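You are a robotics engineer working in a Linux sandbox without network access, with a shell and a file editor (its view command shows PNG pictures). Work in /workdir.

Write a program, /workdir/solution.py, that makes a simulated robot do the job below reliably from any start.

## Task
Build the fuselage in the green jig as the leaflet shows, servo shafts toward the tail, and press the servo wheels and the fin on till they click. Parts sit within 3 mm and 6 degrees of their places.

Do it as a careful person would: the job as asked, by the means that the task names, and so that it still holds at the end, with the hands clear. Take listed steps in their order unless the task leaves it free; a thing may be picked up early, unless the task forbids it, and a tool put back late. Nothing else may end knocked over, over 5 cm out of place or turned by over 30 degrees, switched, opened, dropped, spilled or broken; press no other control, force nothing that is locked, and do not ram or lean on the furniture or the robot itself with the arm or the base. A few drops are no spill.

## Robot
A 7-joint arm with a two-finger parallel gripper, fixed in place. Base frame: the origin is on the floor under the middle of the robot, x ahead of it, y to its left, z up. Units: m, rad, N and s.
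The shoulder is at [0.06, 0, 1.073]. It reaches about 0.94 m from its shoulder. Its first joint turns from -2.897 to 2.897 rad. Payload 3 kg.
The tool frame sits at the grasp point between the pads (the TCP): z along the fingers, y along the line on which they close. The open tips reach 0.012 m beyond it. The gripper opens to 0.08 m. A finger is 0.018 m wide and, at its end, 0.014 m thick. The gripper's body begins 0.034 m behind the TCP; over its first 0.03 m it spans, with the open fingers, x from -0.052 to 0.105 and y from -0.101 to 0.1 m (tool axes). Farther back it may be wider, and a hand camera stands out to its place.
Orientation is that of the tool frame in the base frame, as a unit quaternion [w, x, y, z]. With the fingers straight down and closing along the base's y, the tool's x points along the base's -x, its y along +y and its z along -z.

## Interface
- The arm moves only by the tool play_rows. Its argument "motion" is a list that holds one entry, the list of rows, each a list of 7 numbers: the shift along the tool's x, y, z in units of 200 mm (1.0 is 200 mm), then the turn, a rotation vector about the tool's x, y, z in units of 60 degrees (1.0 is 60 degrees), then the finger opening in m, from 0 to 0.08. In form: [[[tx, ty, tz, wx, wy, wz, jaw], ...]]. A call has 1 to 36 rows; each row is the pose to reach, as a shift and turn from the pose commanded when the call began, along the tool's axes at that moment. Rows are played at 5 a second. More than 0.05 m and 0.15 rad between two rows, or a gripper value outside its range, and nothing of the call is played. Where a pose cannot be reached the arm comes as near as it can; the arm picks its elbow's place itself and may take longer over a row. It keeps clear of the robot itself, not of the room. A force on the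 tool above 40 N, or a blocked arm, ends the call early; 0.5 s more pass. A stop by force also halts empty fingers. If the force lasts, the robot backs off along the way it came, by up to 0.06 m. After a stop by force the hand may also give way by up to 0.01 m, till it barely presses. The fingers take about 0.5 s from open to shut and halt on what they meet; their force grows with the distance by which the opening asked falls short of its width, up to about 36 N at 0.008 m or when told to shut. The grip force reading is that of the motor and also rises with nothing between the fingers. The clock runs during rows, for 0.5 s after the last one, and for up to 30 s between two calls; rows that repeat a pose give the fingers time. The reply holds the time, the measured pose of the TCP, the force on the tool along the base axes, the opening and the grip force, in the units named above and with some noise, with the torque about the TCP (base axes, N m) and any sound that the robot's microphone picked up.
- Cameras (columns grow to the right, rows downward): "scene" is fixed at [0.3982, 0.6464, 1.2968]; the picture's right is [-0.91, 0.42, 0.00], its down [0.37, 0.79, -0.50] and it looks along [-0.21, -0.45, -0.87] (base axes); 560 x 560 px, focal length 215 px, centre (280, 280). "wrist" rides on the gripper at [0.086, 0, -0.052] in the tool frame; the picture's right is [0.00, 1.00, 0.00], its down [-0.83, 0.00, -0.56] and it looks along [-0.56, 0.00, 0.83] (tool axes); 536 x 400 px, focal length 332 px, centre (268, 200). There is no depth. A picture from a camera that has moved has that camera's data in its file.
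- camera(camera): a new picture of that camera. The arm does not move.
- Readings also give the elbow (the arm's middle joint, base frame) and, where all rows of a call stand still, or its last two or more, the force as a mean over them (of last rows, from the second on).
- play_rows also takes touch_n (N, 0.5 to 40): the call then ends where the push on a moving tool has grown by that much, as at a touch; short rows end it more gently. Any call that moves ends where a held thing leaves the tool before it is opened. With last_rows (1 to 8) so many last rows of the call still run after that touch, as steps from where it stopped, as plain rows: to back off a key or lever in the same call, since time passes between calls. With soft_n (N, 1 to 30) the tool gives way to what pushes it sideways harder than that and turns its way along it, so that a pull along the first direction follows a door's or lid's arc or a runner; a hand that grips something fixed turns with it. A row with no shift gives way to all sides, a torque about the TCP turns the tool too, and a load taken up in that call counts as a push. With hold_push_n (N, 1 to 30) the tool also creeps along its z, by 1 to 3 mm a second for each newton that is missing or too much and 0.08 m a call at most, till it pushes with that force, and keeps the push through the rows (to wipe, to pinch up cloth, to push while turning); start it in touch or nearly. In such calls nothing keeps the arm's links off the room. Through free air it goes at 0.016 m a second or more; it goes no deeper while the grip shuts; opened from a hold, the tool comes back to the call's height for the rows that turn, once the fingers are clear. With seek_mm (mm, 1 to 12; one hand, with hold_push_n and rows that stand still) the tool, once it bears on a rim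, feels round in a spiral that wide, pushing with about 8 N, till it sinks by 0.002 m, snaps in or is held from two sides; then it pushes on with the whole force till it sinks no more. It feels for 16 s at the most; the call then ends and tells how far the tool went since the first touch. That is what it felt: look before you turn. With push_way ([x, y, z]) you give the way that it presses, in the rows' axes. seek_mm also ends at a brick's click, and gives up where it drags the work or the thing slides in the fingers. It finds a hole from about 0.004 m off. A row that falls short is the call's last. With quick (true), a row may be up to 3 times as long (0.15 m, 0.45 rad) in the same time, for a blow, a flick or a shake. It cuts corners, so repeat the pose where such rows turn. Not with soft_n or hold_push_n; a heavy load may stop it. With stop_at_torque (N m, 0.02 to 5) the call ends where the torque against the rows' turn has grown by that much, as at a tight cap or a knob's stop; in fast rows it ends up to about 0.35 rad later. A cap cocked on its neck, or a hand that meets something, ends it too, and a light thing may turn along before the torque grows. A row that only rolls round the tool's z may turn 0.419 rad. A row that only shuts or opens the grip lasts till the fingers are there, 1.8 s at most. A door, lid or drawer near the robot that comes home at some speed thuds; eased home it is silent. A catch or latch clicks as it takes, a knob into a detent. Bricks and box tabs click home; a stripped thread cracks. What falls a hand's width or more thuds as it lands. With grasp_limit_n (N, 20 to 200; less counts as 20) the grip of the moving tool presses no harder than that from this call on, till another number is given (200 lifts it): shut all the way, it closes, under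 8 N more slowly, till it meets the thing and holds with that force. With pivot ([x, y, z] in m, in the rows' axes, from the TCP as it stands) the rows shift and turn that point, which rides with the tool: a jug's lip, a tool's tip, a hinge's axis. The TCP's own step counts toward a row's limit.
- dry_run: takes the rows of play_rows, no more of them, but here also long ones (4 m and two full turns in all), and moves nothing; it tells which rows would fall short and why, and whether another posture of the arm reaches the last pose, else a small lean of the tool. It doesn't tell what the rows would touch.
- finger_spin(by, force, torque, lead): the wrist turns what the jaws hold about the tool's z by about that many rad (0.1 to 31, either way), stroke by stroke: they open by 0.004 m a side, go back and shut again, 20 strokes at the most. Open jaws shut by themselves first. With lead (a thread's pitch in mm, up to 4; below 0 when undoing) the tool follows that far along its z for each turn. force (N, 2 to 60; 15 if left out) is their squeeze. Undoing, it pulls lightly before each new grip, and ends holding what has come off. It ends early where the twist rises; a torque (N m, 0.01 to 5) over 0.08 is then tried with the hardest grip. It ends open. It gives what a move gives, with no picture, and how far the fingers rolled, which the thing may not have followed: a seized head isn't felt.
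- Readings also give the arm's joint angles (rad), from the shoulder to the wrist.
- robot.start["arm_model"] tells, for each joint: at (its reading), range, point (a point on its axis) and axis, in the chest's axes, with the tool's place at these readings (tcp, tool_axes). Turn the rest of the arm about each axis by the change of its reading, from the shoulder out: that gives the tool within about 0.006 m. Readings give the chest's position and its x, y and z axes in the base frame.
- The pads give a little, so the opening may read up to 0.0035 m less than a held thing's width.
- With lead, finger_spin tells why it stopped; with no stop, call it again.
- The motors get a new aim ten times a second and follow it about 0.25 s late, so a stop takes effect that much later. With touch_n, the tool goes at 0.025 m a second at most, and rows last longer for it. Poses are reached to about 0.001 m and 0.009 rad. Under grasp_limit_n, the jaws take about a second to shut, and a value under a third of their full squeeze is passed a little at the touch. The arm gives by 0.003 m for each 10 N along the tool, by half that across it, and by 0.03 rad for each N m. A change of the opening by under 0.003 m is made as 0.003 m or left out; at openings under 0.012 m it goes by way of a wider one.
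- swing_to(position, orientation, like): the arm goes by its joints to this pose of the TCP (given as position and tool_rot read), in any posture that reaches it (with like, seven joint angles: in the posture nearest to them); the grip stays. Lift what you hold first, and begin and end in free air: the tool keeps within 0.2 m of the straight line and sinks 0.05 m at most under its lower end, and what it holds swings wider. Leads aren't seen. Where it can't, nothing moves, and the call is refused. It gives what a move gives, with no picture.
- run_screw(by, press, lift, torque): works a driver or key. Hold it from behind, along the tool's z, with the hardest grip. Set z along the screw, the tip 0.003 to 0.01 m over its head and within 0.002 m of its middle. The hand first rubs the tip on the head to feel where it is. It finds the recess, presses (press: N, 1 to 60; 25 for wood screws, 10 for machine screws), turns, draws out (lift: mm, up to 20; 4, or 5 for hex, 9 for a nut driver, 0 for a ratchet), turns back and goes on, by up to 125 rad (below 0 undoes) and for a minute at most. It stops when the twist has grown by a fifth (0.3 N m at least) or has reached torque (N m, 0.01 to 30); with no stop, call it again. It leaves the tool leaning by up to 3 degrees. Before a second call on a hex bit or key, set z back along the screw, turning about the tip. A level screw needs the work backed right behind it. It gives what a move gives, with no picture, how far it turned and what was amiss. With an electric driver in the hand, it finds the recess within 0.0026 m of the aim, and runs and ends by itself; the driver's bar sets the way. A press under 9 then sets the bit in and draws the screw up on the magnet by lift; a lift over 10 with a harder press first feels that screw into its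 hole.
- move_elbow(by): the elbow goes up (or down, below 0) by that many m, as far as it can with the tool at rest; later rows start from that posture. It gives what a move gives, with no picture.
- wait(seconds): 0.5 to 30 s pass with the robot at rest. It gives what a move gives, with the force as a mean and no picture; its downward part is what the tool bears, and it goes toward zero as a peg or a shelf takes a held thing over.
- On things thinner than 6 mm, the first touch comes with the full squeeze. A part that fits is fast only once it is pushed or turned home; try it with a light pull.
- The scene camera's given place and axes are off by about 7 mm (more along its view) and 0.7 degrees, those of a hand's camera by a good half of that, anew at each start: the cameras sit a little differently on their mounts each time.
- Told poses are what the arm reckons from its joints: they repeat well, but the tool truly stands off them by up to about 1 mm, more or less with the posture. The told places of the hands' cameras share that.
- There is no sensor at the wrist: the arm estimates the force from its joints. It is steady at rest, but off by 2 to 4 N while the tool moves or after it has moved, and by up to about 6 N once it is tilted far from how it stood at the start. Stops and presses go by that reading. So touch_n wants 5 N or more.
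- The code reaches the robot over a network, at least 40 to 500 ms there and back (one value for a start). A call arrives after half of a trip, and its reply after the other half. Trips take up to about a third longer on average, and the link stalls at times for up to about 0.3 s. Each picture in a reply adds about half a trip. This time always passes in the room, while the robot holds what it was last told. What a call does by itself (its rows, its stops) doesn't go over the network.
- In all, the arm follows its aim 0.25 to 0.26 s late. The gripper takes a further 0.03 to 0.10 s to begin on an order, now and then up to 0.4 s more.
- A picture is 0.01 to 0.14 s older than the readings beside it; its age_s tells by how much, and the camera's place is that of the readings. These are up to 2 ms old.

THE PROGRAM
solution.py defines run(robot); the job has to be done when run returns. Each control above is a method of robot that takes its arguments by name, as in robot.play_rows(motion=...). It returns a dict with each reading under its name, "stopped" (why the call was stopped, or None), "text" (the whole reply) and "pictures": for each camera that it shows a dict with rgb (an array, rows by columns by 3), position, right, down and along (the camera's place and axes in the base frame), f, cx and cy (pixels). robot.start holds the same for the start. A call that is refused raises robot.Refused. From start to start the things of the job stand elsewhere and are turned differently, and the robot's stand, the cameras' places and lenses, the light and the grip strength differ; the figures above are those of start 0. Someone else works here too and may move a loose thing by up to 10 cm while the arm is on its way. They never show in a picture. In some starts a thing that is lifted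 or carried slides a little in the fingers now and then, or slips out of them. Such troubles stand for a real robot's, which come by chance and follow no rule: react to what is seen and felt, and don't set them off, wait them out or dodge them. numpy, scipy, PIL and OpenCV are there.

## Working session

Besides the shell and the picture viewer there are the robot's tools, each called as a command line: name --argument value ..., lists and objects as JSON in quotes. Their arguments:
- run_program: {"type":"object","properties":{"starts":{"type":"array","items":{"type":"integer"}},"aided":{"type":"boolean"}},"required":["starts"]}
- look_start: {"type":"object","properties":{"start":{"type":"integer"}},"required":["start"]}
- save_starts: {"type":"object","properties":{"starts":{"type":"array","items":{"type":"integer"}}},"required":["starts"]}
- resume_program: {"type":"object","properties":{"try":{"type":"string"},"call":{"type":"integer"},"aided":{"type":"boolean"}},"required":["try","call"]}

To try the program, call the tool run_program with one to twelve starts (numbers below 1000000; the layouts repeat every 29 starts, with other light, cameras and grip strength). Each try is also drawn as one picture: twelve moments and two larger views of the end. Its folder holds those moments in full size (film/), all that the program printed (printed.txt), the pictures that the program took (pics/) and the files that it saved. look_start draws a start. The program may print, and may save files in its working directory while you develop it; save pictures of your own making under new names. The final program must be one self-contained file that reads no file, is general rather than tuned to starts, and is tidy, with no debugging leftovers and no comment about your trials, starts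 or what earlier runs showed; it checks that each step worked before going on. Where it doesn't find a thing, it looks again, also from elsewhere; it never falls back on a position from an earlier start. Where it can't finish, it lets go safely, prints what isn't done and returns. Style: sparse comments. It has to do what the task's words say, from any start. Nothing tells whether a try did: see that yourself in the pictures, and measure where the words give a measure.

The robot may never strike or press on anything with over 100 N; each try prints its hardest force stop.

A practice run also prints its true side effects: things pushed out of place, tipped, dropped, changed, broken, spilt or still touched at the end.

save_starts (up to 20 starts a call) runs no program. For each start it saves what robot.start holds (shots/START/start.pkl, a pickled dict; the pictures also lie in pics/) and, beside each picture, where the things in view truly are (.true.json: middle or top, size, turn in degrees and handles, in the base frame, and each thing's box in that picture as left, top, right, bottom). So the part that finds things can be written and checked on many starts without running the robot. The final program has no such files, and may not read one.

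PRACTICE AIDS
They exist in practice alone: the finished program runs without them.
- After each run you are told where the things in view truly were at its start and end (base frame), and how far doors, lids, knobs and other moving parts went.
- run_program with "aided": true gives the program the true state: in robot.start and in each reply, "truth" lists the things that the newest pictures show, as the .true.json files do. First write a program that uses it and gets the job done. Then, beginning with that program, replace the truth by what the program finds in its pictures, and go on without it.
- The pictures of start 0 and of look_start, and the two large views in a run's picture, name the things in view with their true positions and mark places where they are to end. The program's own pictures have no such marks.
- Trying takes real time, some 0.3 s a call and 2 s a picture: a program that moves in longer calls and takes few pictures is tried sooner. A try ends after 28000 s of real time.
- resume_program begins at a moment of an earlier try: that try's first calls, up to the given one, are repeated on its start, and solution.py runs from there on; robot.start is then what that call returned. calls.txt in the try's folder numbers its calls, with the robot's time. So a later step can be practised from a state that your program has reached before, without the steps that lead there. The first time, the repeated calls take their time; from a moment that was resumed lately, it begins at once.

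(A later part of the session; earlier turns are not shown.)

```bash
cd /workdir && cat src/i_build.py
```

```text
# ---------------------------------------------------------------- building

SQUARING = ((252, 68), (39, 63))
BODY = (*FORMERS, 'side', 'servo plate', 'servo', 'servo wheel')
NEEDS_SQUARE = ('boom', 'servo plate', 'dowel', 'hatch')


def in_hand(part, tool, grasped, clues, others):
    """Where a held part is, and whether it has slid since it was grasped. A dowel pivots easily between the pads."""
    shape, pivots = part.shape, part.axis == 1

    def sighting(T, sink=0.25, pitch=0.4):
        prior = tool_prior(inv(tool) @ T, (0.3, 0.6, sink), (0.5, 3 if pivots else pitch, 0.5))
        return Sighting(shape, T, clues, others, prior, (4, 2.5, 2.5) if pivots else (6, 4, 2.5), held=True)

    def slides(pitches):
        poses = np.array([shift(*-drop * upward(tool)) @ tool @ turn(EY, pitch) @ grasped
                          for drop in np.arange(-6, 30) for pitch in pitches])
        return poses[np.argsort(-Scorer(shape, clues, 0.7, 1500)(poses))[:4]]

    firm = sighting(tool @ grasped)
    slid = max((sighting(T, 1) for T in slides([0])), key=lambda s: s.quality)
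    log('  firm', firm.edges, firm.colours, 'slid', slid.edges, slid.colours, apart(firm.pose, slid.pose)[0])  # dev
    if slid.edges > firm.edges + 0.1 and slid.colours > firm.colours - 0.1:
        firm = slid
    if firm.edges < 0.35:
        slid = max((sighting(T, 1, 2) for T in slides(range(-45, 46, 3))), key=lambda s: s.quality)
        log('  pivot', slid.edges, slid.colours, apart(firm.pose, slid.pose))  # dev
        if slid.edges > firm.edges + 0.2 and slid.colours > max(firm.colours - 0.1, 0):
            firm = slid
    return firm.pose, max(apart(tool @ grasped, firm.pose)) > 2


class Fitting:
    """The last few centimetres of the held part's way home."""

    def __init__(self, bench, way):
        self.bench, self.arm, self.part, self.way = bench, bench.arm, bench.held, way
        self.level, self.pitch = self.part.axis == 1, 0
        tree, self.bases = cKDTree(self.part.cloud(self.part.goal)), {}
        for base in bench.parts:
            if base.placed and base.name in self.part.rests_on:
                points = base.shape.cloud[tree.query(base.cloud(base.goal))[0] < 3]
                if len(points):
                    self.bases[base] = points.mean(0)

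    def offsets(self):
        """How far the parts that hold this one are off their goals, where they hold it."""
        offsets = [apply(b.pose, p) - apply(b.goal, p) for b, p in self.bases.items()] or [np.zeros(3)]
        return np.array(offsets) * (1, 1, not self.level)

    def short_of(self, distance):
        # A dowel that comes in low jams in its hole, so it is aimed a little high.
        place = shift(*self.offsets().mean(0) + 0.5 * EZ * self.level - distance * self.way)
        return place @ self.part.goal @ inv(self.bench.hold) @ turn(EY, self.pitch)

    def missing(self):
        return self.way @ (self.short_of(0) - self.bench.tool)[:3, 3]

    def line_up(self):
        bench, travel = self.bench, self.part.travel
        for looks in range(5):
            if bench.sight(self.bases):
                bench.glide(shift(z=15) @ self.short_of(travel + 9))
            elif not bench.glide(self.short_of(travel + (2 if looks else 9))):
                bench.rise(15)
            elif looks:
                log('lined up', difference(self.short_of(travel + 2), bench.tool))  # dev
                return
        raise Trouble(f'the {self.part.name} cannot be lined up')

    def push(self, distance, force=9, pace=1.2):
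        path = [self.short_of(d) for d in (self.missing() - 0.8, distance)]
        if self.arm.follow([self.bench.told(T) for T in path], pace, touch_n=force) and self.missing() > distance + 0.8:
            self.bench.glide(shift(*self.way * (distance - self.missing())) @ self.bench.tool, 20)
        self.bench.mind_grip()
        log('pushed', self.missing(), self.arm.force, difference(self.short_of(0), self.bench.tool))  # dev

    def bear_down(self, force, **options):
        way = list(map(float, self.way @ self.bench.tool[:3, :3]))
        aim = self.arm.aim if options else self.bench.told(self.short_of(self.missing()))
        self.arm.play([aim] * 5, hold_push_n=force, push_way=way, **options)
        self.bench.mind_grip()
        log('bore', force, options, self.missing(), self.arm.force, difference(self.short_of(0), self.bench.tool))  # dev

    def lower(self):
        short = 2.3 if self.part.clicks else 1.5
        self.push(-2.7)
        if self.missing() > short:
            self.bench.sight()
        if self.missing() > short:
            self.bear_down(10 if self.part.clicks else 12, seek_mm=3)
            self.bear_down(3)
        travel = self.part.travel
        return self.missing() <= (min(travel - 1, 6) if self.part.clicks else np.clip(travel - 5, short, 5))

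    def press(self):
        """Pushes harder and harder till the part clicks, then eases off."""
        snaps, forces = self.arm.snaps, []
        down = self.lower()
        for force in (15, 20, 25, 30, 30) if down else ():
            if self.arm.snaps == snaps:
                self.bear_down(force)
                forces.append(force)
        for force in [*forces[-3::-2], 4]:
            self.bear_down(force)
        self.part.clicked = self.arm.snaps > snaps
        return down or self.part.clicked

    def enter(self, before, after):
        """Goes a little way into a hole and looks whether that has pushed the sides along."""
        for change in (0, -0.9, 1.7, -2.5):
            self.pitch += change
            self.push(before, pace=3)
            self.bench.sight(self.bases)
            earlier = self.offsets()
            self.push(after)
            stuck = self.missing() > after + 2
            self.bench.sight(self.bases, 2.5)
            log('entered', stuck, self.offsets() - earlier)  # dev
            if not stuck and ((self.offsets() - earlier) @ self.way).max() < 3:
                return True
            self.withdraw(before + 4)
            self.bench.sight(self.bases, 2.5)
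        self.pitch = 0
        return False

    def thread(self):
        if not (self.enter(85, 68) and self.enter(23, 10)):
            return False
        self.push(self.offsets().mean(0) @ self.way)
        return self.missing() < 3

    def withdraw(self, distance):
        ease = 0.6 * EZ * self.level
        path = [shift(*ease - self.way * back) @ self.bench.tool for back in (1, distance - self.missing())]
        self.arm.follow([self.bench.told(T) for T in path], 2, touch_n=20)
        self.bench.mind_grip()


class Handler(Bench):
    """Takes hold of parts, and puts them in or down."""

    def feel_down(self, goal, beyond, way=-EZ):
        """The slow end of a move that may end on something. Tells whether it did."""
        return not self.glide(shift(*beyond * way) @ goal, 7 if beyond else 10, 2)

    def grasp(self, part, hold, views):
        self.arm.set_jaw(hold.opening)
        grasp, width = part.pose @ hold.twin @ hold.grip.tool, hold.grip.width
        self.failures.append(grasp)
        self.travel(shift(*30 * upward(grasp)) @ grasp)
        view, others = self.look(), self.bodies(part)
        now = Sighting(part.shape, part.pose, self.clues([view], part), others, stiffness(0.7, 1))
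        log('pre-grasp', now.edges, now.colours, difference(part.pose, now.pose))  # dev
        if now.quality < 0.35 and not np.allclose(part.doubted, grasp[:3, 3], atol=6):
            note('moved', self, [view], part)  # dev
            part.doubted = self.failures.pop()[:3, 3]
            raise Trouble(f'the {part.name} has moved')
        part.pose = Fit(part.shape, part.pose, [*views, view], others, part.prior + stiffness(2, 2), (4, 2.5)).pose
        note('pre-grasp', self, [view], part)  # dev
        grasp = part.pose @ hold.twin @ hold.grip.tool
        up = upward(grasp)
        room = self.room(part)
        low = max(room.gap([grasp], finger_points(jaw), 0)[0] for jaw in (width, hold.opening)) < 2
        if not self.glide(shift(*18 * up) @ grasp):
            raise Trouble(f'the hand met something by the {part.name}')
        touched = self.feel_down(grasp, 5 * low, -up)
        high = up @ (self.tool - grasp)[:3, 3]
        log('down', low, touched, self.tool[2, 3], self.arm.force, difference(self.tool, grasp))  # dev
        if high > 2.5:
            raise Trouble(f'the fingers met something by the {part.name}')
        if touched or low:
            self.glide(shift(*max(0.9, -high - 1.2) * up) @ self.tool, 20)
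        x, _, z, _, pitch, _ = difference(self.tool, grasp)
        self.arm.set_jaw(0)
        self.arm.rest()
        log('gripped', self.arm.width, width, self.arm.force, difference(self.tool, grasp))  # dev
        fouled = hold.rough and room.gap([self.tool], finger_points(self.arm.width - 1), 0)[0] < -2
        least, most = (0.7, width + 6) if hold.rough else (max(width - 4, 0.7), width + 1.5)
        if fouled or not least < self.arm.width < most:
            self.arm.set_jaw(hold.opening)
            raise Trouble(f'the grip on the {part.name} failed')
        self.failures.pop()
        self.held, self.least_width = part, 0.5 if hold.rough else max(self.arm.width - 3, 0.5)
        self.hold = self.grasped = pose((x, 0, z), rotation(pitch * EY)) @ inv(hold.grip.tool)
        self.taken = Plan(hold, self.tool @ self.hold, hold.opening, 0, part.pose)

    def sight(self, bases=(), play=0.5):
        """Measures the held part in the hand, and those that it is to rest on. Tells whether it slid."""
        part, view = self.held, self.look()
        tool = self.tool
        part.pose, slid = in_hand(part, tool, self.grasped, self.clues([view]), self.bodies())
        log('in hand', slid, adjoint(self.hold) @ difference(tool @ self.grasped, part.pose))  # dev
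        self.hold = inv(tool) @ part.pose
        if slid:
            self.grasped = self.hold
        for base in bases:
            others = self.bodies(base) + [(part.shape, part.pose)]
            fit = Fit(base.shape, base.pose, [view], others, stiffness((0.5, play, 0.2), (0.6 * play, 0.3, 0.3)), (8 * play, 2.5))
            base.pose = fit.pose
            log('base', base.name, fit.score, difference(base.goal, base.pose))  # dev
        note('sight', self, [view], part)  # dev
        return slid

    def seat(self, plan):
        part = self.held
        fitting = Fitting(self, part.way(plan.hold.grip))
        insert = fitting.press if part.clicks else fitting.thread if part.axis == 1 else fitting.lower
        self.failures.append(fitting.short_of(0))
        self.travel(shift(z=13) @ fitting.short_of(part.travel + 9))
        for _ in range(3):
            fitting.line_up()
            if insert():
                self.failures.pop()
                self.centre()
                return self.release(plan.opening)
            fitting.withdraw(part.travel + 12)
        raise Trouble(f'the {part.name} does not go in')

    def centre(self):
        """Takes up the play that the held part, and all that it sits in, has in the jig."""
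        for _ in range(2):
            middle = self.held.shape.middle
            off = (apply(self.held.goal, middle) - apply(self.tool @ self.hold, middle)) * (1, 1, 0)
            log('centre', off)  # dev
            if np.linalg.norm(off) < 1 or not self.glide(shift(*off) @ self.tool, 8, 1):
                return

    def release(self, opening):
        self.held.pose, self.held = self.tool @ self.hold, None
        self.arm.set_jaw(opening)
        if self.tool[2, 2] > -0.9:
            self.glide(self.tool @ shift(z=-BACK_OUT))
        self.rise(30)

    def set_down(self, plan):
        part = self.held
        self.failures.append(plan.target @ inv(self.hold))
        self.travel(shift(z=25) @ plan.target @ inv(self.hold))
        self.failures.pop()
        self.sight()
        self.glide(shift(z=15) @ plan.target @ inv(self.hold))
        self.feel_down(plan.target @ inv(self.hold), 5)
        log('set down', difference(plan.target, self.tool @ self.hold))  # dev
        self.release(plan.opening)
        part.pose = plan.rest

    def let_go(self):
        """Frees the hand after a step that went wrong. What it holds is parked, or put back where it was."""
        for attempt in range(3):
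            try:
                if self.held:
                    self.set_down(attempt < 2 and Planner(self, self.held).parking([self.taken.hold]) or self.taken)
                if attempt:
                    self.glide(shift(*20 * turn(EZ, 180 * attempt)[:3, 1] - 2 * EZ) @ self.tool, 7, 3)
                return self.rise(30 * (self.tool[2, 3] < 110))
            except Exception as trouble:
                log('TROUBLE again', trouble)  # dev
                print('Setback:', trouble)
        if self.held:
            self.arm.follow([self.told(shift(z=-self.tool[2, 3]) @ self.tool)], 3, touch_n=7)
            self.held.pose, self.held = self.tool @ self.hold, None
            self.arm.set_jaw(self.arm.width + 14)
            self.arm.follow([self.told(shift(z=40) @ self.tool)], touch_n=20)

    def upright_tool(self, position, yaws):
        """The easiest pose with the fingers down at a place."""
        tools = np.array([shift(*position) @ turn(EZ, yaw) @ DOWN for yaw in yaws])
        return tools[(self.effort(tools) + 9 * (self.room().gap(tools, PALM.cloud, 4) < 2)).argmin()]

    def thumb(self, part):
        """Presses a part that has not clicked yet with the shut fingertips."""
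        cloud = part.cloud()
        top = cloud[cloud[:, 2] > cloud[:, 2].max() - 1].mean(0)
        tool = self.upright_tool(top + TIP * EZ, range(0, 360, 45))
        self.arm.set_jaw(0)
        self.travel(shift(z=8) @ tool)
        self.feel_down(tool, 4)
        snaps = self.arm.snaps
        for force in (15, 20, 25, 30, 30):
            if self.arm.snaps == snaps:
                self.arm.play([self.told(shift(z=self.tool[2, 3] - tool[2, 3]) @ tool)] * 5, hold_push_n=force)
        self.arm.follow([self.told(shift(z=40) @ self.tool)], 8)
        part.clicked = self.arm.snaps > snaps

    def square(self):
        """Shuts the jaws to the fuselage's width at both ends, which stands its sides up and centres it."""
        for x, z in SQUARING:
            tool = self.upright_tool((x, 0, z), (0, 180))
            self.arm.set_jaw(80)
            self.travel(shift(z=35) @ tool)
            self.look()
            for y in (0, 2.5, -2.5):
                self.glide(shift(0, y, 20) @ tool)
                if self.glide(shift(y=y) @ tool, 7, 2):
                    for left, jaw in enumerate((76, 72.5, 69, 65.5), -3):
                        self.arm.set_jaw(jaw)
                        if y:
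                            self.glide(shift(y=-y * left / 3) @ tool, 10, 1)
                    log('squared', x, y, self.arm.width, self.arm.force)  # dev
                    break
            self.arm.set_jaw(80)
            self.rise(35)
        for part in self.parts:
            if part.placed and part.name in BODY:
                x, _, z = apply(part.pose, part.shape.middle) - apply(part.goal, part.shape.middle)
                part.pose = shift(x, 0, z) @ part.goal

    def even_dowels(self):
        """Pushes the dowels to the middle from either side, each with the edge of one finger."""
        self.square()
        self.arm.set_jaw(42)
        for sign in (-1, 1):
            tool = self.upright_tool((135, sign * 59.4, 76), (90, -90))
            self.travel(shift(0, sign * 22, 30) @ tool)
            self.look()
            if self.glide(shift(y=sign * 22) @ tool, 7):
                self.glide(tool, 7, 2)
                log('evened', difference(tool, self.tool), self.arm.force)  # dev
            self.glide(shift(y=sign * 6) @ self.tool, 20)
            self.rise(35)
        for part in self.parts:
            if part.axis == 1 and part.seated():
                part.pose = part.goal


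class Builder(Handler):
    """Takes the parts one by one and puts them in their places."""

    def remeasure(self, part, views):
        """Finds a part near its place, trying the ways in which it has play. Tells whether it is seen."""
        clues, others = best_views(self.clues(views, part), part.shape, part.pose), self.bodies(part)
        guesses, prior = [part.pose] + [shift(y=y) @ part.goal for y in (-2.5, 0, 2.5)], stiffness(1.5, 2)
        if part.name == 'side':
            guesses += [T @ turn(EX, -4 * np.sign(part.goal[1, 3])) for T in guesses[1:]]
        if part.axis == 1:
            guesses, prior = [shift(0, y, -0.5) @ part.goal for y in range(-15, 16, 3)], stiffness((0.5, 1.5, 0.2), 0.5)
        seen = max((Sighting(part.shape, T, clues, others, prior) for T in guesses), key=lambda s: s.quality)
        part.pose = part.tidy(seen.pose)
        log('check', part.name, seen.edges, seen.colours, difference(part.goal, part.pose))  # dev
        return seen.found

    def check(self, part):
        """Tells whether the part is seen in its place."""
        views = [self.look()]
        self.aim_camera(part.marks(part.goal), 160 + 0.35 * part.size, 0, 0 if part.axis == 1 else 40, part)
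        views.append(self.look())
        found = self.remeasure(part, views)
        note('check', self, views, part)  # dev
        return found and part.within(2.2, 4.5)

    def nudge(self, part, views):
        """Shifts a part that sits a little off, without lifting it."""
        hold = min(Planner(self, part).holds(part.grips), key=lambda h: h.cost, default=None)
        if hold is None:
            raise Trouble(f'the {part.name} cannot be gripped')
        self.grasp(part, hold, views)
        self.centre()
        self.release(hold.opening)

    def carry(self, part, plan, views):
        """Takes the part to the plan's target, which is its place or one on the way there."""
        home = np.allclose(plan.target, part.goal)
        wedged = Planner(self, part).wedged()
        log('plan' if home else 'aside', part.name, plan.target, plan.hold.grip.tool, plan.hold.grip.width, plan.hold.opening, plan.opening, plan.hold.rough, plan.hold.way, plan.hold.cost, plan.cost)  # dev
        self.grasp(part, plan.hold, views)
        if part.threaded():
            self.unthread()
        elif plan.hold.way is not None:
            self.draw_out(plan.hold.way, wedged)
        self.rise(25)
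        if home:
            self.seat(plan)
            if part.axis == 1:
                self.even_dowels()
            part.placed = self.check(part) and part.clicked == part.clicks
        else:
            self.set_down(plan)

    def unthread(self):
        """Draws the held dowel out of its hole, along its own axis."""
        outward = np.sign(self.tool[1, 3])
        axis = self.held.pose[:3, 1] * outward * np.sign(self.held.pose[1, 1])
        inner = (outward * self.held.cloud()[:, 1]).min()
        self.glide(shift(*axis * (52 - inner) / abs(axis[1])) @ self.tool, 20, 2)

    def draw_out(self, way, wedged):
        """Draws the held part sideways; a wedged one with a steady pull, for as long as it follows."""
        start, direction, gone = self.tool, unit(way), [0.0]
        if self.glide(shift(*way) @ start, 12, 2):
            return
        if not wedged:
            self.release(self.taken.opening)
            raise Trouble('there is no way out for the part')
        while gone[-1] < np.linalg.norm(way) + 2 and (len(gone) < 6 or gone[-1] > gone[-5] + 0.3):
            rows = [self.told(shift(*gone[-1] * direction - 2 * EZ) @ start)] * 36
            self.arm.play(rows, hold_push_n=30, push_way=list(map(float, direction @ start[:3, :3])))
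            self.mind_grip()
            gone.append(direction @ (self.tool - start)[:3, 3])
            log('loose', gone[-1], self.arm.force, self.arm.width, difference(start, self.tool))  # dev

    def drag(self, part, plan):
        self.arm.set_jaw(0)
        self.failures.append(plan.tool)
        self.travel(shift(z=15) @ plan.tool)
        self.feel_down(plan.tool, 6)
        log('drag', part.name, plan.tool, plan.target, plan.cost, difference(plan.tool, self.tool), self.arm.force)  # dev
        if self.tool[2, 3] > plan.tool[2, 3] + 2:
            raise Trouble(f'the fingers met something by the {part.name}')
        start = self.tool
        self.glide(shift(z=-1) @ plan.target @ inv(part.pose) @ start, 25, 3)
        log('dragged', (self.tool - start)[:3, 3], self.arm.force)  # dev
        part.pose = shift(*(self.tool - start)[:2, 3]) @ part.pose
        self.rise(30)

    def move_aside(self, part):
        views = self.inspect(part)
        plan = Planner(self, part).staging()
        return self.carry(part, plan, views) if plan else self.make_room(part, views)

    def make_room(self, part, views):
        """Where none of a part's own grips fits: pinches it anyhow, or moves a loose thing that is in the way."""
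        planner, tree = Planner(self, part), cKDTree(part.cloud()[:, :2])
        pinch = planner.parking(planner.pinches())
        distances = {other: tree.query(other.cloud()[::9, :2])[0].min() for other in self.known(part) if not other.placed}
        for other in sorted(distances, key=distances.get)[:0 if pinch and pinch.hold.cost < 5 else 4]:
            planner = Planner(self, part, other)
            if distances[other] < 110 and (planner.direct() or planner.staging() or not pinch and planner.pinches(2)):
                if Planner(self, other).staging():
                    return self.move_aside(other)
        if not pinch:
            raise Trouble(f'the {part.name} cannot be gripped')
        self.carry(part, pinch, views)

    def in_the_way(self, part):
        """The loose parts that lie on this one, or where an earlier part has to go."""
        below, blockers = Room([part.cloud()]), []
        for other in self.known(part):
            points = other.cloud()[::3]
            under = below.height(points, 1)
            covers = (under > 0).sum() > 3 and np.median((points[:, 2] - under)[under > 0]) > 0
            sites = [p.cloud(p.goal) for p in self.parts[:self.parts.index(other)] if not p.placed]
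            high = [(site, points[points[:, 2] > site[:, 2].min() - 4]) for site in sites]
            if not other.placed and (covers or any(
                    (cKDTree(site[:, :2]).query(mine[:, :2])[0] < 6).any() for site, mine in high)):
                blockers.append(other)
        return blockers

    def shut_in(self, part):
        """The loose parts that the hand gets at now, but not once this one is in its place."""
        site, later = cKDTree(part.cloud(part.goal)[:, :2]), self.parts.index(part) + 1
        near = [p for p in self.known(part) if not p.placed and site.query(p.cloud()[::9, :2])[0].min() < 90]
        planners = [Planner(self, p, built=later) for p in near]
        return [p.part for p in planners if (p.covered() or not p.all_holds()) and Planner(self, p.part).staging()]

    def advance(self, part):
        """One step toward having the part in its place."""
        for other in self.parts:
            if other.dropped and other is not part:
                self.inspect(other)
        blockers = part.pose is not None and self.in_the_way(part) or self.shut_in(part)
        if blockers:
            return self.move_aside(max(blockers, key=lambda p: p.cloud()[:, 2].min()))
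        views = self.inspect(part)
        if part.seated():
            if part.clicks and not part.clicked:
                self.thumb(part)
            elif part.axis == 1:
                self.even_dowels()
                part.placed = self.check(part)
            elif part.within(2.2, 5):
                part.placed = True
            else:
                self.nudge(part, views)
            return
        planner = Planner(self, part)
        plan = planner.direct()
        misfit = part.error()[0] < 25 and part.name in NEEDS_SQUARE
        if plan is None or plan.cost > 7 or misfit:
            detour = min(filter(None, (planner.staging(), planner.dragging())), key=lambda way: way.cost, default=None)
            plan = detour if detour and (plan is None or misfit or detour.cost < plan.cost - 1) else plan
        if plan is None:
            return self.make_room(part, views)
        if isinstance(plan, Drag):
            return self.drag(part, plan)
        if part.name in NEEDS_SQUARE and np.allclose(plan.target, part.goal) and not misfit:
            self.square()
        self.carry(part, plan, views)

    def attempt(self, step, *arguments):
        """Runs a step, and frees the hand if it goes wrong. Tells whether it worked."""
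        try:
            step(*arguments)
            return True
        except Exception as trouble:
            log('TROUBLE', trouble, '' if isinstance(trouble, Trouble) else traceback.format_exc())  # dev
            print('Setback:', trouble)
            self.setbacks += 1
            self.let_go()
            return False

    def place(self, part):
        self.setbacks = 0
        for _ in range(16):
            if part.placed or self.setbacks > 6:
                break
            checkpoint(self, part)  # dev
            self.attempt(self.advance, part)
        return part.placed

    def review(self):
        """Looks over the whole fuselage and returns the parts that are out of place."""
        views = self.views(REVIEW)
        for part in self.parts:
            self.remeasure(part, views)
        note('review', self, views, part)  # dev
        return [part for part in self.parts if not part.within(2.2, 4.5)]

    def build(self):
        """Builds the fuselage, and returns the parts that are not in their places."""
        if not all(self.place(part) for part in self.parts):
            return [part for part in self.parts if not part.placed]
        checkpoint(self, self.parts[-1])  # dev
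        for _ in range(3):
            astray = self.review()
            log('astray', [p.name for p in astray])  # dev
            if not astray:
                return []
            if any(part.name in BODY for part in astray):
                self.attempt(self.square)
            for part in astray:
                if part.name in ('dowel', 'hatch', 'fin', 'tailplane'):
                    part.placed = False
                    self.place(part)
        return [part for part in self.review() if not part.within(3, 6)]


def run(robot):
    builder = restore(robot) or Builder(robot)  # dev
    if dev_build(builder): return  # dev
    try:
        builder.take_stock(builder.find_jig())
        missing = builder.build()
    except Exception as trouble:
        print('Stopped:', trouble)
        missing = [part for part in builder.parts if not part.placed]
        builder.let_go()
    print('Not done: ' + ', '.join(part.name for part in missing) if missing else 'The fuselage is built.')
```

```bash
cd /workdir && cat src/g_bench.py && cat src/z_dev.py
```

```text
# ---------------------------------------------------------------- moving and looking

# target x and y, distance, azimuth from the robot's side, tilt
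SURVEY = [(235, 0, 430, 0, 10), (0, -110, 340, -35, 25), (-40, 110, 380, 20, 15), (200, 150, 380, -20, 25),
          (230, -120, 330, 50, 8), (450, -100, 330, -55, 35), (600, -110, 330, 10, 5), (600, 120, 360, -25, 30),
          (430, 190, 380, 10, 20), (520, 0, 330, 60, 35), (150, 0, 330, 0, 45)]
REVIEW = [(70, 0, 240, -40, 35), (135, 0, 250, 0, 0), (200, 0, 230, 0, 35), (220, 0, 230, 60, 20), (440, 0, 250, -30, 35), (235, 0, 430, 0, 10)]
LEAFLET_GROUND = np.array([(x, y, min(270, (y - 170) * 1.8)) for x in range(-120, 500, 6) for y in range(170, 430, 6)])


def camera_toward(target, distance, azimuth, tilt):
    axes = turn(EZ, azimuth) @ turn(EY, tilt) @ pose(axes=np.array([-EY, -EX, -EZ]).T)
    return pose(target) @ axes @ shift(z=-distance)


def paths(start, goal, yaw, count=40):
    """Ways from one pose to another, straight and bowed, that turn about the vertical by roughly the yaw."""
    spin = math.atan2(goal[1, 1], goal[0, 1]) - math.atan2(start[1, 1], start[0, 1])
    spin += 2 * math.pi * round((yaw - spin) / (2 * math.pi))
    tilt = rotvec(start[:3, :3].T @ rotation(-spin * EZ) @ goal[:3, :3])
    s = np.linspace(0, 1, count)[:, None]
    bows = [np.zeros(3), *(size * turn(EZ, a)[:3, 0] for size in (60, 140) for a in range(0, 360, 60))]
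    for bow, (first, last) in itertools.product(bows, ((0, 1), (0, 0.55), (0.45, 1))):
        share = np.clip((s - first) / (last - first), 0, 1)
        path = np.tile(np.eye(4), (count, 1, 1))
        path[:, :3, :3] = (Rotation.from_rotvec(share * spin * EZ).as_matrix() @ start[:3, :3]
                           @ Rotation.from_rotvec(share * tilt).as_matrix())
        path[:, :3, 3] = start[:3, 3] + s * (goal - start)[:3, 3] + np.sin(math.pi * s) * bow
        yield path


class Bench:
    """What is known of the table, and the hand's moves over it, in the jig's frame."""

    def __init__(self, robot):
        self.arm = Arm(robot)
        self.parts = kit()
        pictures = robot.start['pictures']
        self.mount = inv(self.arm.pose) @ camera_pose(pictures['wrist'])
        self.jig, _ = spot_jig([View(p, camera_pose(p)) for p in pictures.values()])
        self.drift = np.eye(4)
        self.leaflet = None
        self.failures, self.setbacks = [], 0
        self.held = self.hold = self.grasped = self.least_width = self.taken = None

    @property
    def tool(self):
        return self.drift @ inv(self.jig) @ self.arm.pose

    def told(self, T):
        """A pose as the arm has to be given it."""
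        return self.jig @ inv(self.drift) @ T

    def known(self, *without):
        return [p for p in self.parts if p.pose is not None and p is not self.held and p not in without]

    def loose_bodies(self, *without):
        return [(LEAFLET, self.leaflet)] * (self.leaflet is not None) + [(p.shape, p.pose) for p in self.known(*without)]

    def bodies(self, *without):
        return [(FIXTURES, np.eye(4)), *self.loose_bodies(*without)]

    def room(self, *without, built=0):
        """The room as it is, or as it will be once so many parts are in their places."""
        due = [p for p in self.parts[:built] if not p.placed]
        clouds = [apply(T, shape.cloud) for shape, T in self.bodies(*without, *due)] + [p.cloud(p.goal) for p in due]
        return Room(clouds + [LEAFLET_GROUND] * (self.leaflet is None))

    def limbs_free(self, q):
        return off_walls(apply(inv(self.told(np.eye(4))), self.arm.kinematics.limbs(q)), LIMB_RADIUS)

    def solve(self, tools):
        q, strain = self.arm.kinematics.solve(self.told(tools))
        return q, np.where(self.limbs_free(q), strain, np.inf)

    def effort(self, tools):
        """How hard the arm finds each pose and the air above it. Poses like ones that have failed cost more."""
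        q, effort = self.solve(tools)
        tight = np.isfinite(effort) & ((q[:, 3] > 2.6) | (effort > 0.6))
        if tight.any():
            effort[tight] = np.maximum(effort[tight], self.solve(shift(z=100) @ tools[tight])[1])
        for failed in self.failures:
            offset = np.abs(tools - failed)
            effort += 1.5 * ((offset[:, :3, 3].max(1) < 15) & (offset[:, :3, :3].max((1, 2)) < 0.3))
        return effort

    def outline(self):
        """Points on the hand and on what it holds, in the tool's frame."""
        held = [self.held.cloud(self.hold)[::4]] if self.held else []
        return np.vstack([PALM.cloud[::2], finger_points(self.arm.width)[::6], *held])

    def glide(self, goal, touch=10, pace=40):
        """A straight move that ends at a touch. Tells whether it got there."""
        done = self.arm.follow([self.told(goal)], pace, touch_n=touch)
        self.mind_grip()
        return done

    def mind_grip(self):
        if self.held and (self.arm.width < self.least_width or 'left the tool' in str(self.arm.stopped)):
            part, self.held = self.held, None
            self.arm.set_jaw(self.taken.hold.grip.width + 4)
            part.pose, part.dropped = self.tool @ self.hold, True
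            part.pose[2, 3] -= max(self.room(part).gap([part.pose], part.shape.cloud, 0)[0], 0)
            raise Trouble(f'the {part.name} slipped out of the fingers')

    def rise(self, height):
        if height > 0 and not self.glide(shift(z=height) @ self.tool, 20):
            raise Trouble('the hand is caught')

    def travel(self, goal):
        """Goes to a pose through free air, by way of the table's middle if there is no nearer way."""
        if self.held and self.skim(goal) or self.cross(goal):
            return
        for T in (self.tool, goal):
            self.cross(pose((235, -20, 260), T[:3, :3]))
            if self.cross(goal):
                return
        raise Trouble('no free way for the arm')

    def skim(self, goal):
        """Carries the held part low, so that it has not far to fall. Tells whether there was such a way."""
        room, load = self.room(), self.held.cloud(self.hold)[::5]
        points, change = self.outline(), self.solve(goal[None])[0][0] - self.arm.joints
        ways = []
        for path in paths(self.tool, goal, change[0] - change[6]):
            steps = np.linalg.norm(np.diff(place_all(path, load[::40]), axis=0), axis=2).max(1)
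            spans = np.abs(np.subtract.outer(*[np.r_[0, steps.cumsum()]] * 2))
            need = np.maximum(22 - room.gap(path, load, 12), 14 - room.gap(path, PALM.cloud[::2], 15))
            need = np.maximum(need, 14 - room.gap(path, finger_points(self.arm.width)[::6], 12))
            ends = path[[0, -1], 2, 3]
            path[:, 2, 3] = (path[:, 2, 3] + need - np.maximum(spans - 8, 0)).max(1)
            path[:, 2, 3] = np.maximum(path[:, 2, 3], (ends - spans[:, [0, -1]]).max(1))
            middles = place_all(path, load.mean(0)[None])[:, 0]
            brink = np.maximum(90 - np.minimum(middles[:, :2] - TABLE.low[:2], TABLE.high[:2] - middles[:, :2]).min(1), 0)
            if off_walls(place_all(path, points), 8).all():
                ways.append((steps @ (40 + middles[1:, 2] + 2 * brink[1:]), path))
        for _, path in sorted(ways, key=lambda way: way[0])[:12]:
            q, strain = self.solve(path)
            path = self.told(np.array([*path, goal]))
            if np.isfinite(strain).all() and np.abs(np.diff(q, axis=0)).max() < 0.5 and self.arm.reaches(path):
                path = dev_drop(self, path)  # dev
                done = self.arm.follow(path, touch_n=15)
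                self.mind_grip()
                if not done:
                    raise Trouble(f'the {self.held.name} met something on its way')
                return True
        log('no low way')  # dev
        return False

    def cross(self, goal):
        """Goes up, across by the joints, and down. Tells whether there was such a way."""
        room, points, kinematics = self.room(), self.outline(), self.arm.kinematics
        lifts = np.r_[0, 12, 24, 36:400:24]

        def above(T):
            poses = np.array([shift(z=h) @ T for h in lifts])
            q, strain = self.solve(poses)
            return poses, q, np.flatnonzero(room.clear(poses, points) & np.isfinite(strain))

        def free(q0, q1):
            steps = np.linspace(q0, q1, 2 + int(np.abs(q1 - q0).max() / 0.03))
            tools = inv(self.told(np.eye(4))) @ kinematics.forward(steps[1:])[0]
            return room.clear(tools, points).all() and self.limbs_free(steps[len(steps) // 8:]).all()

        ends, q_ends, good_ends = above(goal)
        for rises in range(4):
            _, q_starts, good_starts = above(self.tool)
            q_starts[0] = self.arm.joints
            pairs = sorted(itertools.product({0, *good_starts}, good_ends), key=lambda pair: (rises and pair[0] > 0, sum(pair)))
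            up, down = next(((i, j) for i, j in pairs if free(q_starts[i], q_ends[j])), (None, None))
            if not up:
                break
            self.rise(lifts[up] + 4 * (rises + 1))
        if up == 0:
            self.swing(self.told(ends[down]), q_ends[down])
            if down and not self.glide(goal):
                raise Trouble('something is in the way')
        return up == 0

    def swing(self, goal, joints, most=1.0):
        """Swings in short stretches, since a long one strays from the straight way of the joints."""
        steps = np.linspace(self.arm.joints, joints, 2 + int(np.abs(joints - self.arm.joints).max() / most))[1:]
        for T, q in zip([*self.arm.kinematics.forward(steps)[0][:-1], goal], steps):
            try:
                self.arm.swing(T, q)
            except self.arm.robot.Refused as refusal:
                log('refused', refusal)  # dev
                if most < 0.3:
                    raise Trouble('the arm cannot get there') from refusal
                self.swing(T, q, most / 2)
            self.mind_grip()
            if self.arm.stopped:
                raise Trouble('the swing was stopped')

    def aim_camera(self, marks, distance, azimuth, tilt, *without):
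        """Brings the camera to a clear view of some points, about as asked. Returns the azimuth taken."""
        target = (marks.min(0) + marks.max(0)) / 2
        toward = apply(inv(self.jig), self.arm.kinematics.point[0]) - target
        home = math.atan2(toward[1], toward[0]) / DEG
        changes = np.array(list(itertools.product((0, 40, 100), range(-105, 106, 15), (-20, -10, 0, 10, 25))))
        cameras = np.array([camera_toward(target, *(change + (distance, home + azimuth, tilt))) for change in changes])
        tools = cameras @ inv(self.mount)
        cost = (np.abs(changes) @ (1 / 100, 1 / 70, 1 / 25) + 3 * self.room(*without).hidden(marks, cameras[:, :3, 3])
                + self.effort(tools))
        cost[~self.room().clear(shift(z=-1) @ tools, self.outline())] = np.inf
        if not np.isfinite(cost.min()):
            raise NoView('no place to look from')
        self.travel(tools[cost.argmin()])
        return azimuth + changes[cost.argmin(), 1]

    def fingers(self):
        return [(FINGERS[sign], inv(self.mount) @ shift(y=sign * self.arm.width / 2)) for sign in (-1, 1)]

    def shoot(self):
        self.arm.rest()
        return self.arm.pose, self.arm.picture()

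    def register(self, tool, picture):
        """The view, with its camera set right by the fixtures that it shows."""
        camera = inv(self.jig) @ tool @ self.mount
        view = View(picture, camera, self.fingers())
        held = [(self.held.shape, camera @ inv(self.mount) @ self.hold)] if self.held else []
        fit = Fit(FIXTURES, np.eye(4), [view], self.loose_bodies() + held, camera_prior(camera, 0.35, 0.06), (4, 2.5))
        hand = inv(self.jig) @ tool
        self.drift = inv(fit.pose) if fit.score > 0.45 and apart(hand, fit.pose @ hand)[0] < 1.2 else np.eye(4)
        view.camera = self.drift @ camera
        log('drift', difference(camera, view.camera), fit.score, fit.samples)  # dev
        return view

    def look(self):
        return self.register(*self.shoot())

    def clues(self, views, *without):
        return [Clues(view, self.loose_bodies(*without)) for view in views]

    def tour(self, stations, turned=0):
        shots = []
        for x, y, distance, azimuth, tilt in stations:
            try:
                self.aim_camera(np.array([[x, y, 25.0]]), distance - 20, azimuth + turned, tilt)
                shots.append(self.shoot())
            except Trouble as trouble:
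                log('tour', trouble)  # dev
                continue
        return shots

    def views(self, stations, turned=0):
        return [self.register(*shot) for shot in self.tour(stations, turned)]

    def find_jig(self):
        """Finds the jig and the camera's true seat, and returns views of the whole table."""
        self.arm.set_jaw(80)
        self.rise(330 - self.tool[2, 3])
        for turned in (0, 40, -40):
            shots = self.tour(SURVEY[:1], turned)
            views = [View(picture, camera_pose(picture)) for _, picture in shots]
            self.jig, _ = spot_jig([View(p, camera_pose(p)) for p in [self.arm.picture('scene')] * bool(turned)] + views)
            shots += self.tour(SURVEY[1:], turned)
            jig, mount, score = calibrate(shots, self.jig, self.mount, self.fingers())
            log('calibrated', score, difference(self.mount, mount))  # dev
            if score > 0.4:
                self.jig, self.mount = jig, mount
                return [self.register(*shot) for shot in shots]
        raise Trouble('the jig was not found')

    def take_stock(self, views):
        """Finds the leaflet and every part that is not in its place yet."""
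        self.leaflet = spot_leaflet(views)
        clues = self.clues(views, *[p for p in self.parts if not p.placed])
        wanted = sorted([p for p in self.parts if not p.placed], key=lambda p: SEARCH_ORDER.index(p.name))
        last_seen = [p.stands[0] if p.pose is None and p.stands else p.pose for p in wanted]
        for part in wanted:
            part.pose = None
        for part, hint in zip(wanted, last_seen):
            if self.find(part, clues, hint).found:
                for clue in clues:
                    clue.add([(part.shape, part.pose)])

    def find(self, part, clues, hint=None, sure=0.7):
        """Looks for a part where it is expected, then all over the views. Returns the best sighting."""
        others, room, best = self.bodies(part), self.room(part), None
        if hint is not None:
            best = settle(part.shape, [hint], clues, others, room)
        if best is None or best.quality < sure:
            best = search(part.shape, clues, others, room, [] if best is None else [best.pose])
        if part.name == 'servo wheel':
            if best.quality < 0.7:
                best = max(best, search_table(part.shape, part.faces, clues, others, room), key=lambda seen: seen.quality)
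            near = best_views(clues, part.shape, best.pose, 2)
            if dots_shown(best.pose, [clue.view for clue in near], others) < -0.025:
                log('flipped')  # dev
                best = settle(part.shape, [best.pose @ shift(z=14.5) @ turn(EX, 180)], clues, others, room)
        log('find', part.name, best.pose, best.edges, best.colours, best.quality, len(clues))  # dev
        if best.found:
            part.pose = part.tidy(best.pose)
            if part.labelled and label_upright(part.shape, part.pose, [c.view for c in clues], others) < -0.12 * part.pose[2, 2]:
                part.pose = part.tidy(part.pose @ turn(EY, 180))
            part.prior = adjoint(inv(best.pose) @ part.pose).T @ best.prior @ adjoint(inv(best.pose) @ part.pose)
        return best

    def near_views(self, part, guess, variant):
        views, azimuth = [], (-35, -75, 45, 5, 85)[variant % 5]
        for tilt in (35, 22):
            try:
                azimuth = self.aim_camera(part.marks(guess), 160 + 0.35 * part.size, azimuth, tilt, part)
            except NoView:
                break
            azimuth += 70 if azimuth < 0 else -70
            views.append(self.look())
        return views

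    def inspect(self, part):
        """Measures a part from two near views, which it returns. Looks ever farther afield if it is gone."""
        guess, clues, misses, part.dropped = part.pose, [], 0, False
        x, y = (235, 0) if guess is None else apply(guess, part.shape.middle)[:2]
        for effort in range(9):
            views = [] if guess is None else self.near_views(part, guess, effort + self.setbacks)
            if views:
                clues += self.clues(views, part)
                seen = self.find(part, clues[-len(views):], guess, 0.7 if part.size > 70 else np.inf)
                note('inspect', self, views, part, seen.pose)  # dev
                moved = np.linalg.norm(apply(seen.pose, part.shape.middle) - apply(guess, part.shape.middle))
                if seen.found and moved < 25:
                    return views
                if seen.found:
                    guess = seen.pose
                    continue
            misses += 1
            if misses % 3 == 0 or not clues:
                views = self.views(SURVEY, 10 * misses * (-1) ** misses)
                self.take_stock(views)
                clues, guess = self.clues([c.view for c in clues] + views, part), part.pose
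                note('stock', self, views, part, guess)  # dev
            elif misses == 1:
                views = self.views([(x, y, 300, azimuth, 20) for azimuth in (-70, 0, 70)])
                clues += self.clues(views, part)
            if misses % 3 or guess is None:
                guess = self.find(part, clues).pose
                note('wide', self, views * (misses == 1), part, guess)  # dev
        raise Trouble(f'the {part.name} was not found')
import os, pickle, time, glob, traceback
_ST = {'robot': None, 'pics': 0, 't0': time.time(), 'on': False}
import warnings; warnings.simplefilter('ignore')
def _fmt(a):
    if isinstance(a, np.ndarray) and a.shape == (4, 4):
        return '(%.1f %.1f %.1f|%.1f %.1f %.1f)' % (*a[:3, 3], *Rotation.from_matrix(a[:3, :3]).as_euler('ZYX', degrees=True))
    if isinstance(a, np.ndarray) and a.shape == (6,):
        return '[%.1f %.1f %.1f|%.1f %.1f %.1f]' % (*a[:3], *a[3:] / DEG)
    if isinstance(a, np.ndarray): return str(a.round(1).tolist())
    if isinstance(a, (float, np.floating)): return '%.2f' % a
    if isinstance(a, tuple): return '(' + ' '.join(map(_fmt, a)) + ')'
    return str(a).replace('\n', ' / ')
def log(*a):
    if _ST['on']:
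        with open('log.txt', 'a') as f: f.write('%d %s\n' % (_ST['robot'].calls, ' '.join(map(_fmt, a))))
def note(label, bench, views, part, at=None):
    if not _ST['on']: return
    rec = dict(label=label, call=_ST['robot'].calls, part=bench.parts.index(part), leaflet=bench.leaflet, mount=bench.mount, jig=bench.jig,
               poses=[p.pose if p is not part or at is None else at for p in bench.parts], hold=bench.hold if bench.held else None, grasped=getattr(bench, 'grasped', None), tool=bench.tool,
               views=[(cv2.imencode('.png', v.rgb)[1], v.f, v.centre, v.camera, [T for s, T in v.hand]) for v in views])
    with open('notes.pkl', 'ab') as f: pickle.dump(rec, f)
class _Spy:
    def __init__(s, robot): s.r, s.calls, s.start, s.Refused, s.clock, s.truth = robot, 0, robot.start, robot.Refused, 0, None
    def __getattr__(s, name):
        def call(**k):
            s.calls += 1
            r = getattr(s.r, name)(**k); s.clock = r.get('clock', s.clock)
            if r.get('truth') is not None:
                s.truth = r['truth']
                with open('truth.pkl', 'ab') as f: pickle.dump((s.calls, r['truth']), f)
            why = (r.get('stopped') or '').split(':', 1)[-1].split(';')[0].strip()
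            why = 'TOUCH' if 'as much as was asked' in why else why[:70]
            if why or r.get('heard'): log('!!', name, why, r.get('heard') or '')
            return r
        return call
def checkpoint(b, part):
    b.arm.rest()
    r = _ST['robot']
    log('=====', b.parts.index(part), part.name, 'clock', r.clock, 'cpu', time.process_time(), 'real', time.time() - _ST['t0'])
    st = dict(calls=r.calls, clock=r.clock, pos=b.arm.pose, kin=dict(b.arm.kinematics.__dict__), jaw=b.arm.jaw,
              bench={k: getattr(b, k) for k in ('mount', 'jig', 'drift', 'leaflet')}, parts=[(p.pose, p.placed) for p in b.parts], clicked=[p.clicked for p in b.parts])
    pickle.dump(st, open('state%04d.pkl' % r.calls, 'wb'))
    _ST['n'] = _ST.get('n', 0) + 1
    if not os.path.exists('/workdir/DROP') and _ST['n'] > 42 or time.time() - _ST['t0'] > 6000: log('GIVE UP'); raise _Stop
    if os.path.exists('/workdir/STOP') and eval(open('/workdir/STOP').read(), dict(i=b.parts.index(part), c=r.calls)): raise _Stop
_RNG = np.random.default_rng(os.getpid())
def dev_drop(b, path):
    if not os.path.exists('/workdir/DROP') or not _ST['on']: return path
    i = b.parts.index(b.held); n = _ST.setdefault('drops', {}).get(i, 0)
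    if _RNG.random() >= eval(open('/workdir/DROP').read(), dict(i=i, n=n)): return path
    _ST['drops'][i] = n + 1
    k = int(_RNG.random() * (len(path) - 1)) + 1
    high = np.flatnonzero(path[:, 2, 3] > b.told(b.taken.target @ inv(b.hold))[2, 3] + _RNG.uniform(40, 70))
    if len(high) and _RNG.random() < 0.6: k = high[0] + 1
    b.arm.follow(path[:k], touch_n=15); b.mind_grip()
    log('DROP', b.held.name, b.tool @ b.hold, 'from', b.held.cloud(b.tool @ b.hold)[:, 2].min())
    b.arm.set_jaw(b.arm.width + 5); b.arm.rest(); b.arm.set_jaw(0); b.mind_grip()
    return path[k:]
class _Stop(BaseException): pass
def restore(robot):
    spy = _ST['robot'] = _Spy(robot); _ST['on'] = True
    if robot.start.get('clock', 0) < 1: return Builder(spy)
    for f in sorted(glob.glob('/workdir/runs/*/state*.pkl'))[::-1]:
        st = pickle.load(open(f, 'rb'))
        if abs(st['clock'] - robot.start['clock']) < 1.0 and np.abs(st['pos'][:3, 3] - np.array(robot.start['position']) * 1000).max() < 0.35: break
    else: raise RuntimeError('no state')
    b = Builder.__new__(Builder); b.arm = Arm.__new__(Arm); b.arm.robot = spy; spy.calls = st['calls']
    b.arm.kinematics = Kinematics.__new__(Kinematics); b.arm.kinematics.__dict__.update(st['kin']); b.arm.snaps = 0; b.arm.read(robot.start); b.arm.jaw = st['jaw']; b.arm.aim = b.arm.pose
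    b.__dict__.update(st['bench']); b.parts = kit(); b.held = b.hold = b.taken = None; b.failures, b.setbacks = [], 0
    for p, (T, placed) in zip(b.parts, st['parts']): p.pose, p.placed = T, placed
    for p, c in zip(b.parts, st.get('clicked', [p.placed for p in b.parts])): p.clicked = c
    return b
def dev_build(b):
    if b.leaflet is None: b.take_stock(b.find_jig())
    if os.path.exists('/workdir/DROP'):
        try:
            for part in b.parts:
                b.setbacks = 0
                if any(not p.placed for p in b.parts if p.name in part.rests_on) and part.name != 'side': continue
                for _ in range(9):
                    if part.placed or b.setbacks > 3: break
                    checkpoint(b, part); b.attempt(b.advance, part)
                if not part.placed: log('FAILED', part.name)
        except _Stop: pass
        log('RESULT', [p.name for p in b.parts if not p.placed]); return True
    try: m = b.build(); log('RESULT', [p.name for p in m]); print('RESULT', [p.name for p in m])
    except _Stop: pass
    return True
```

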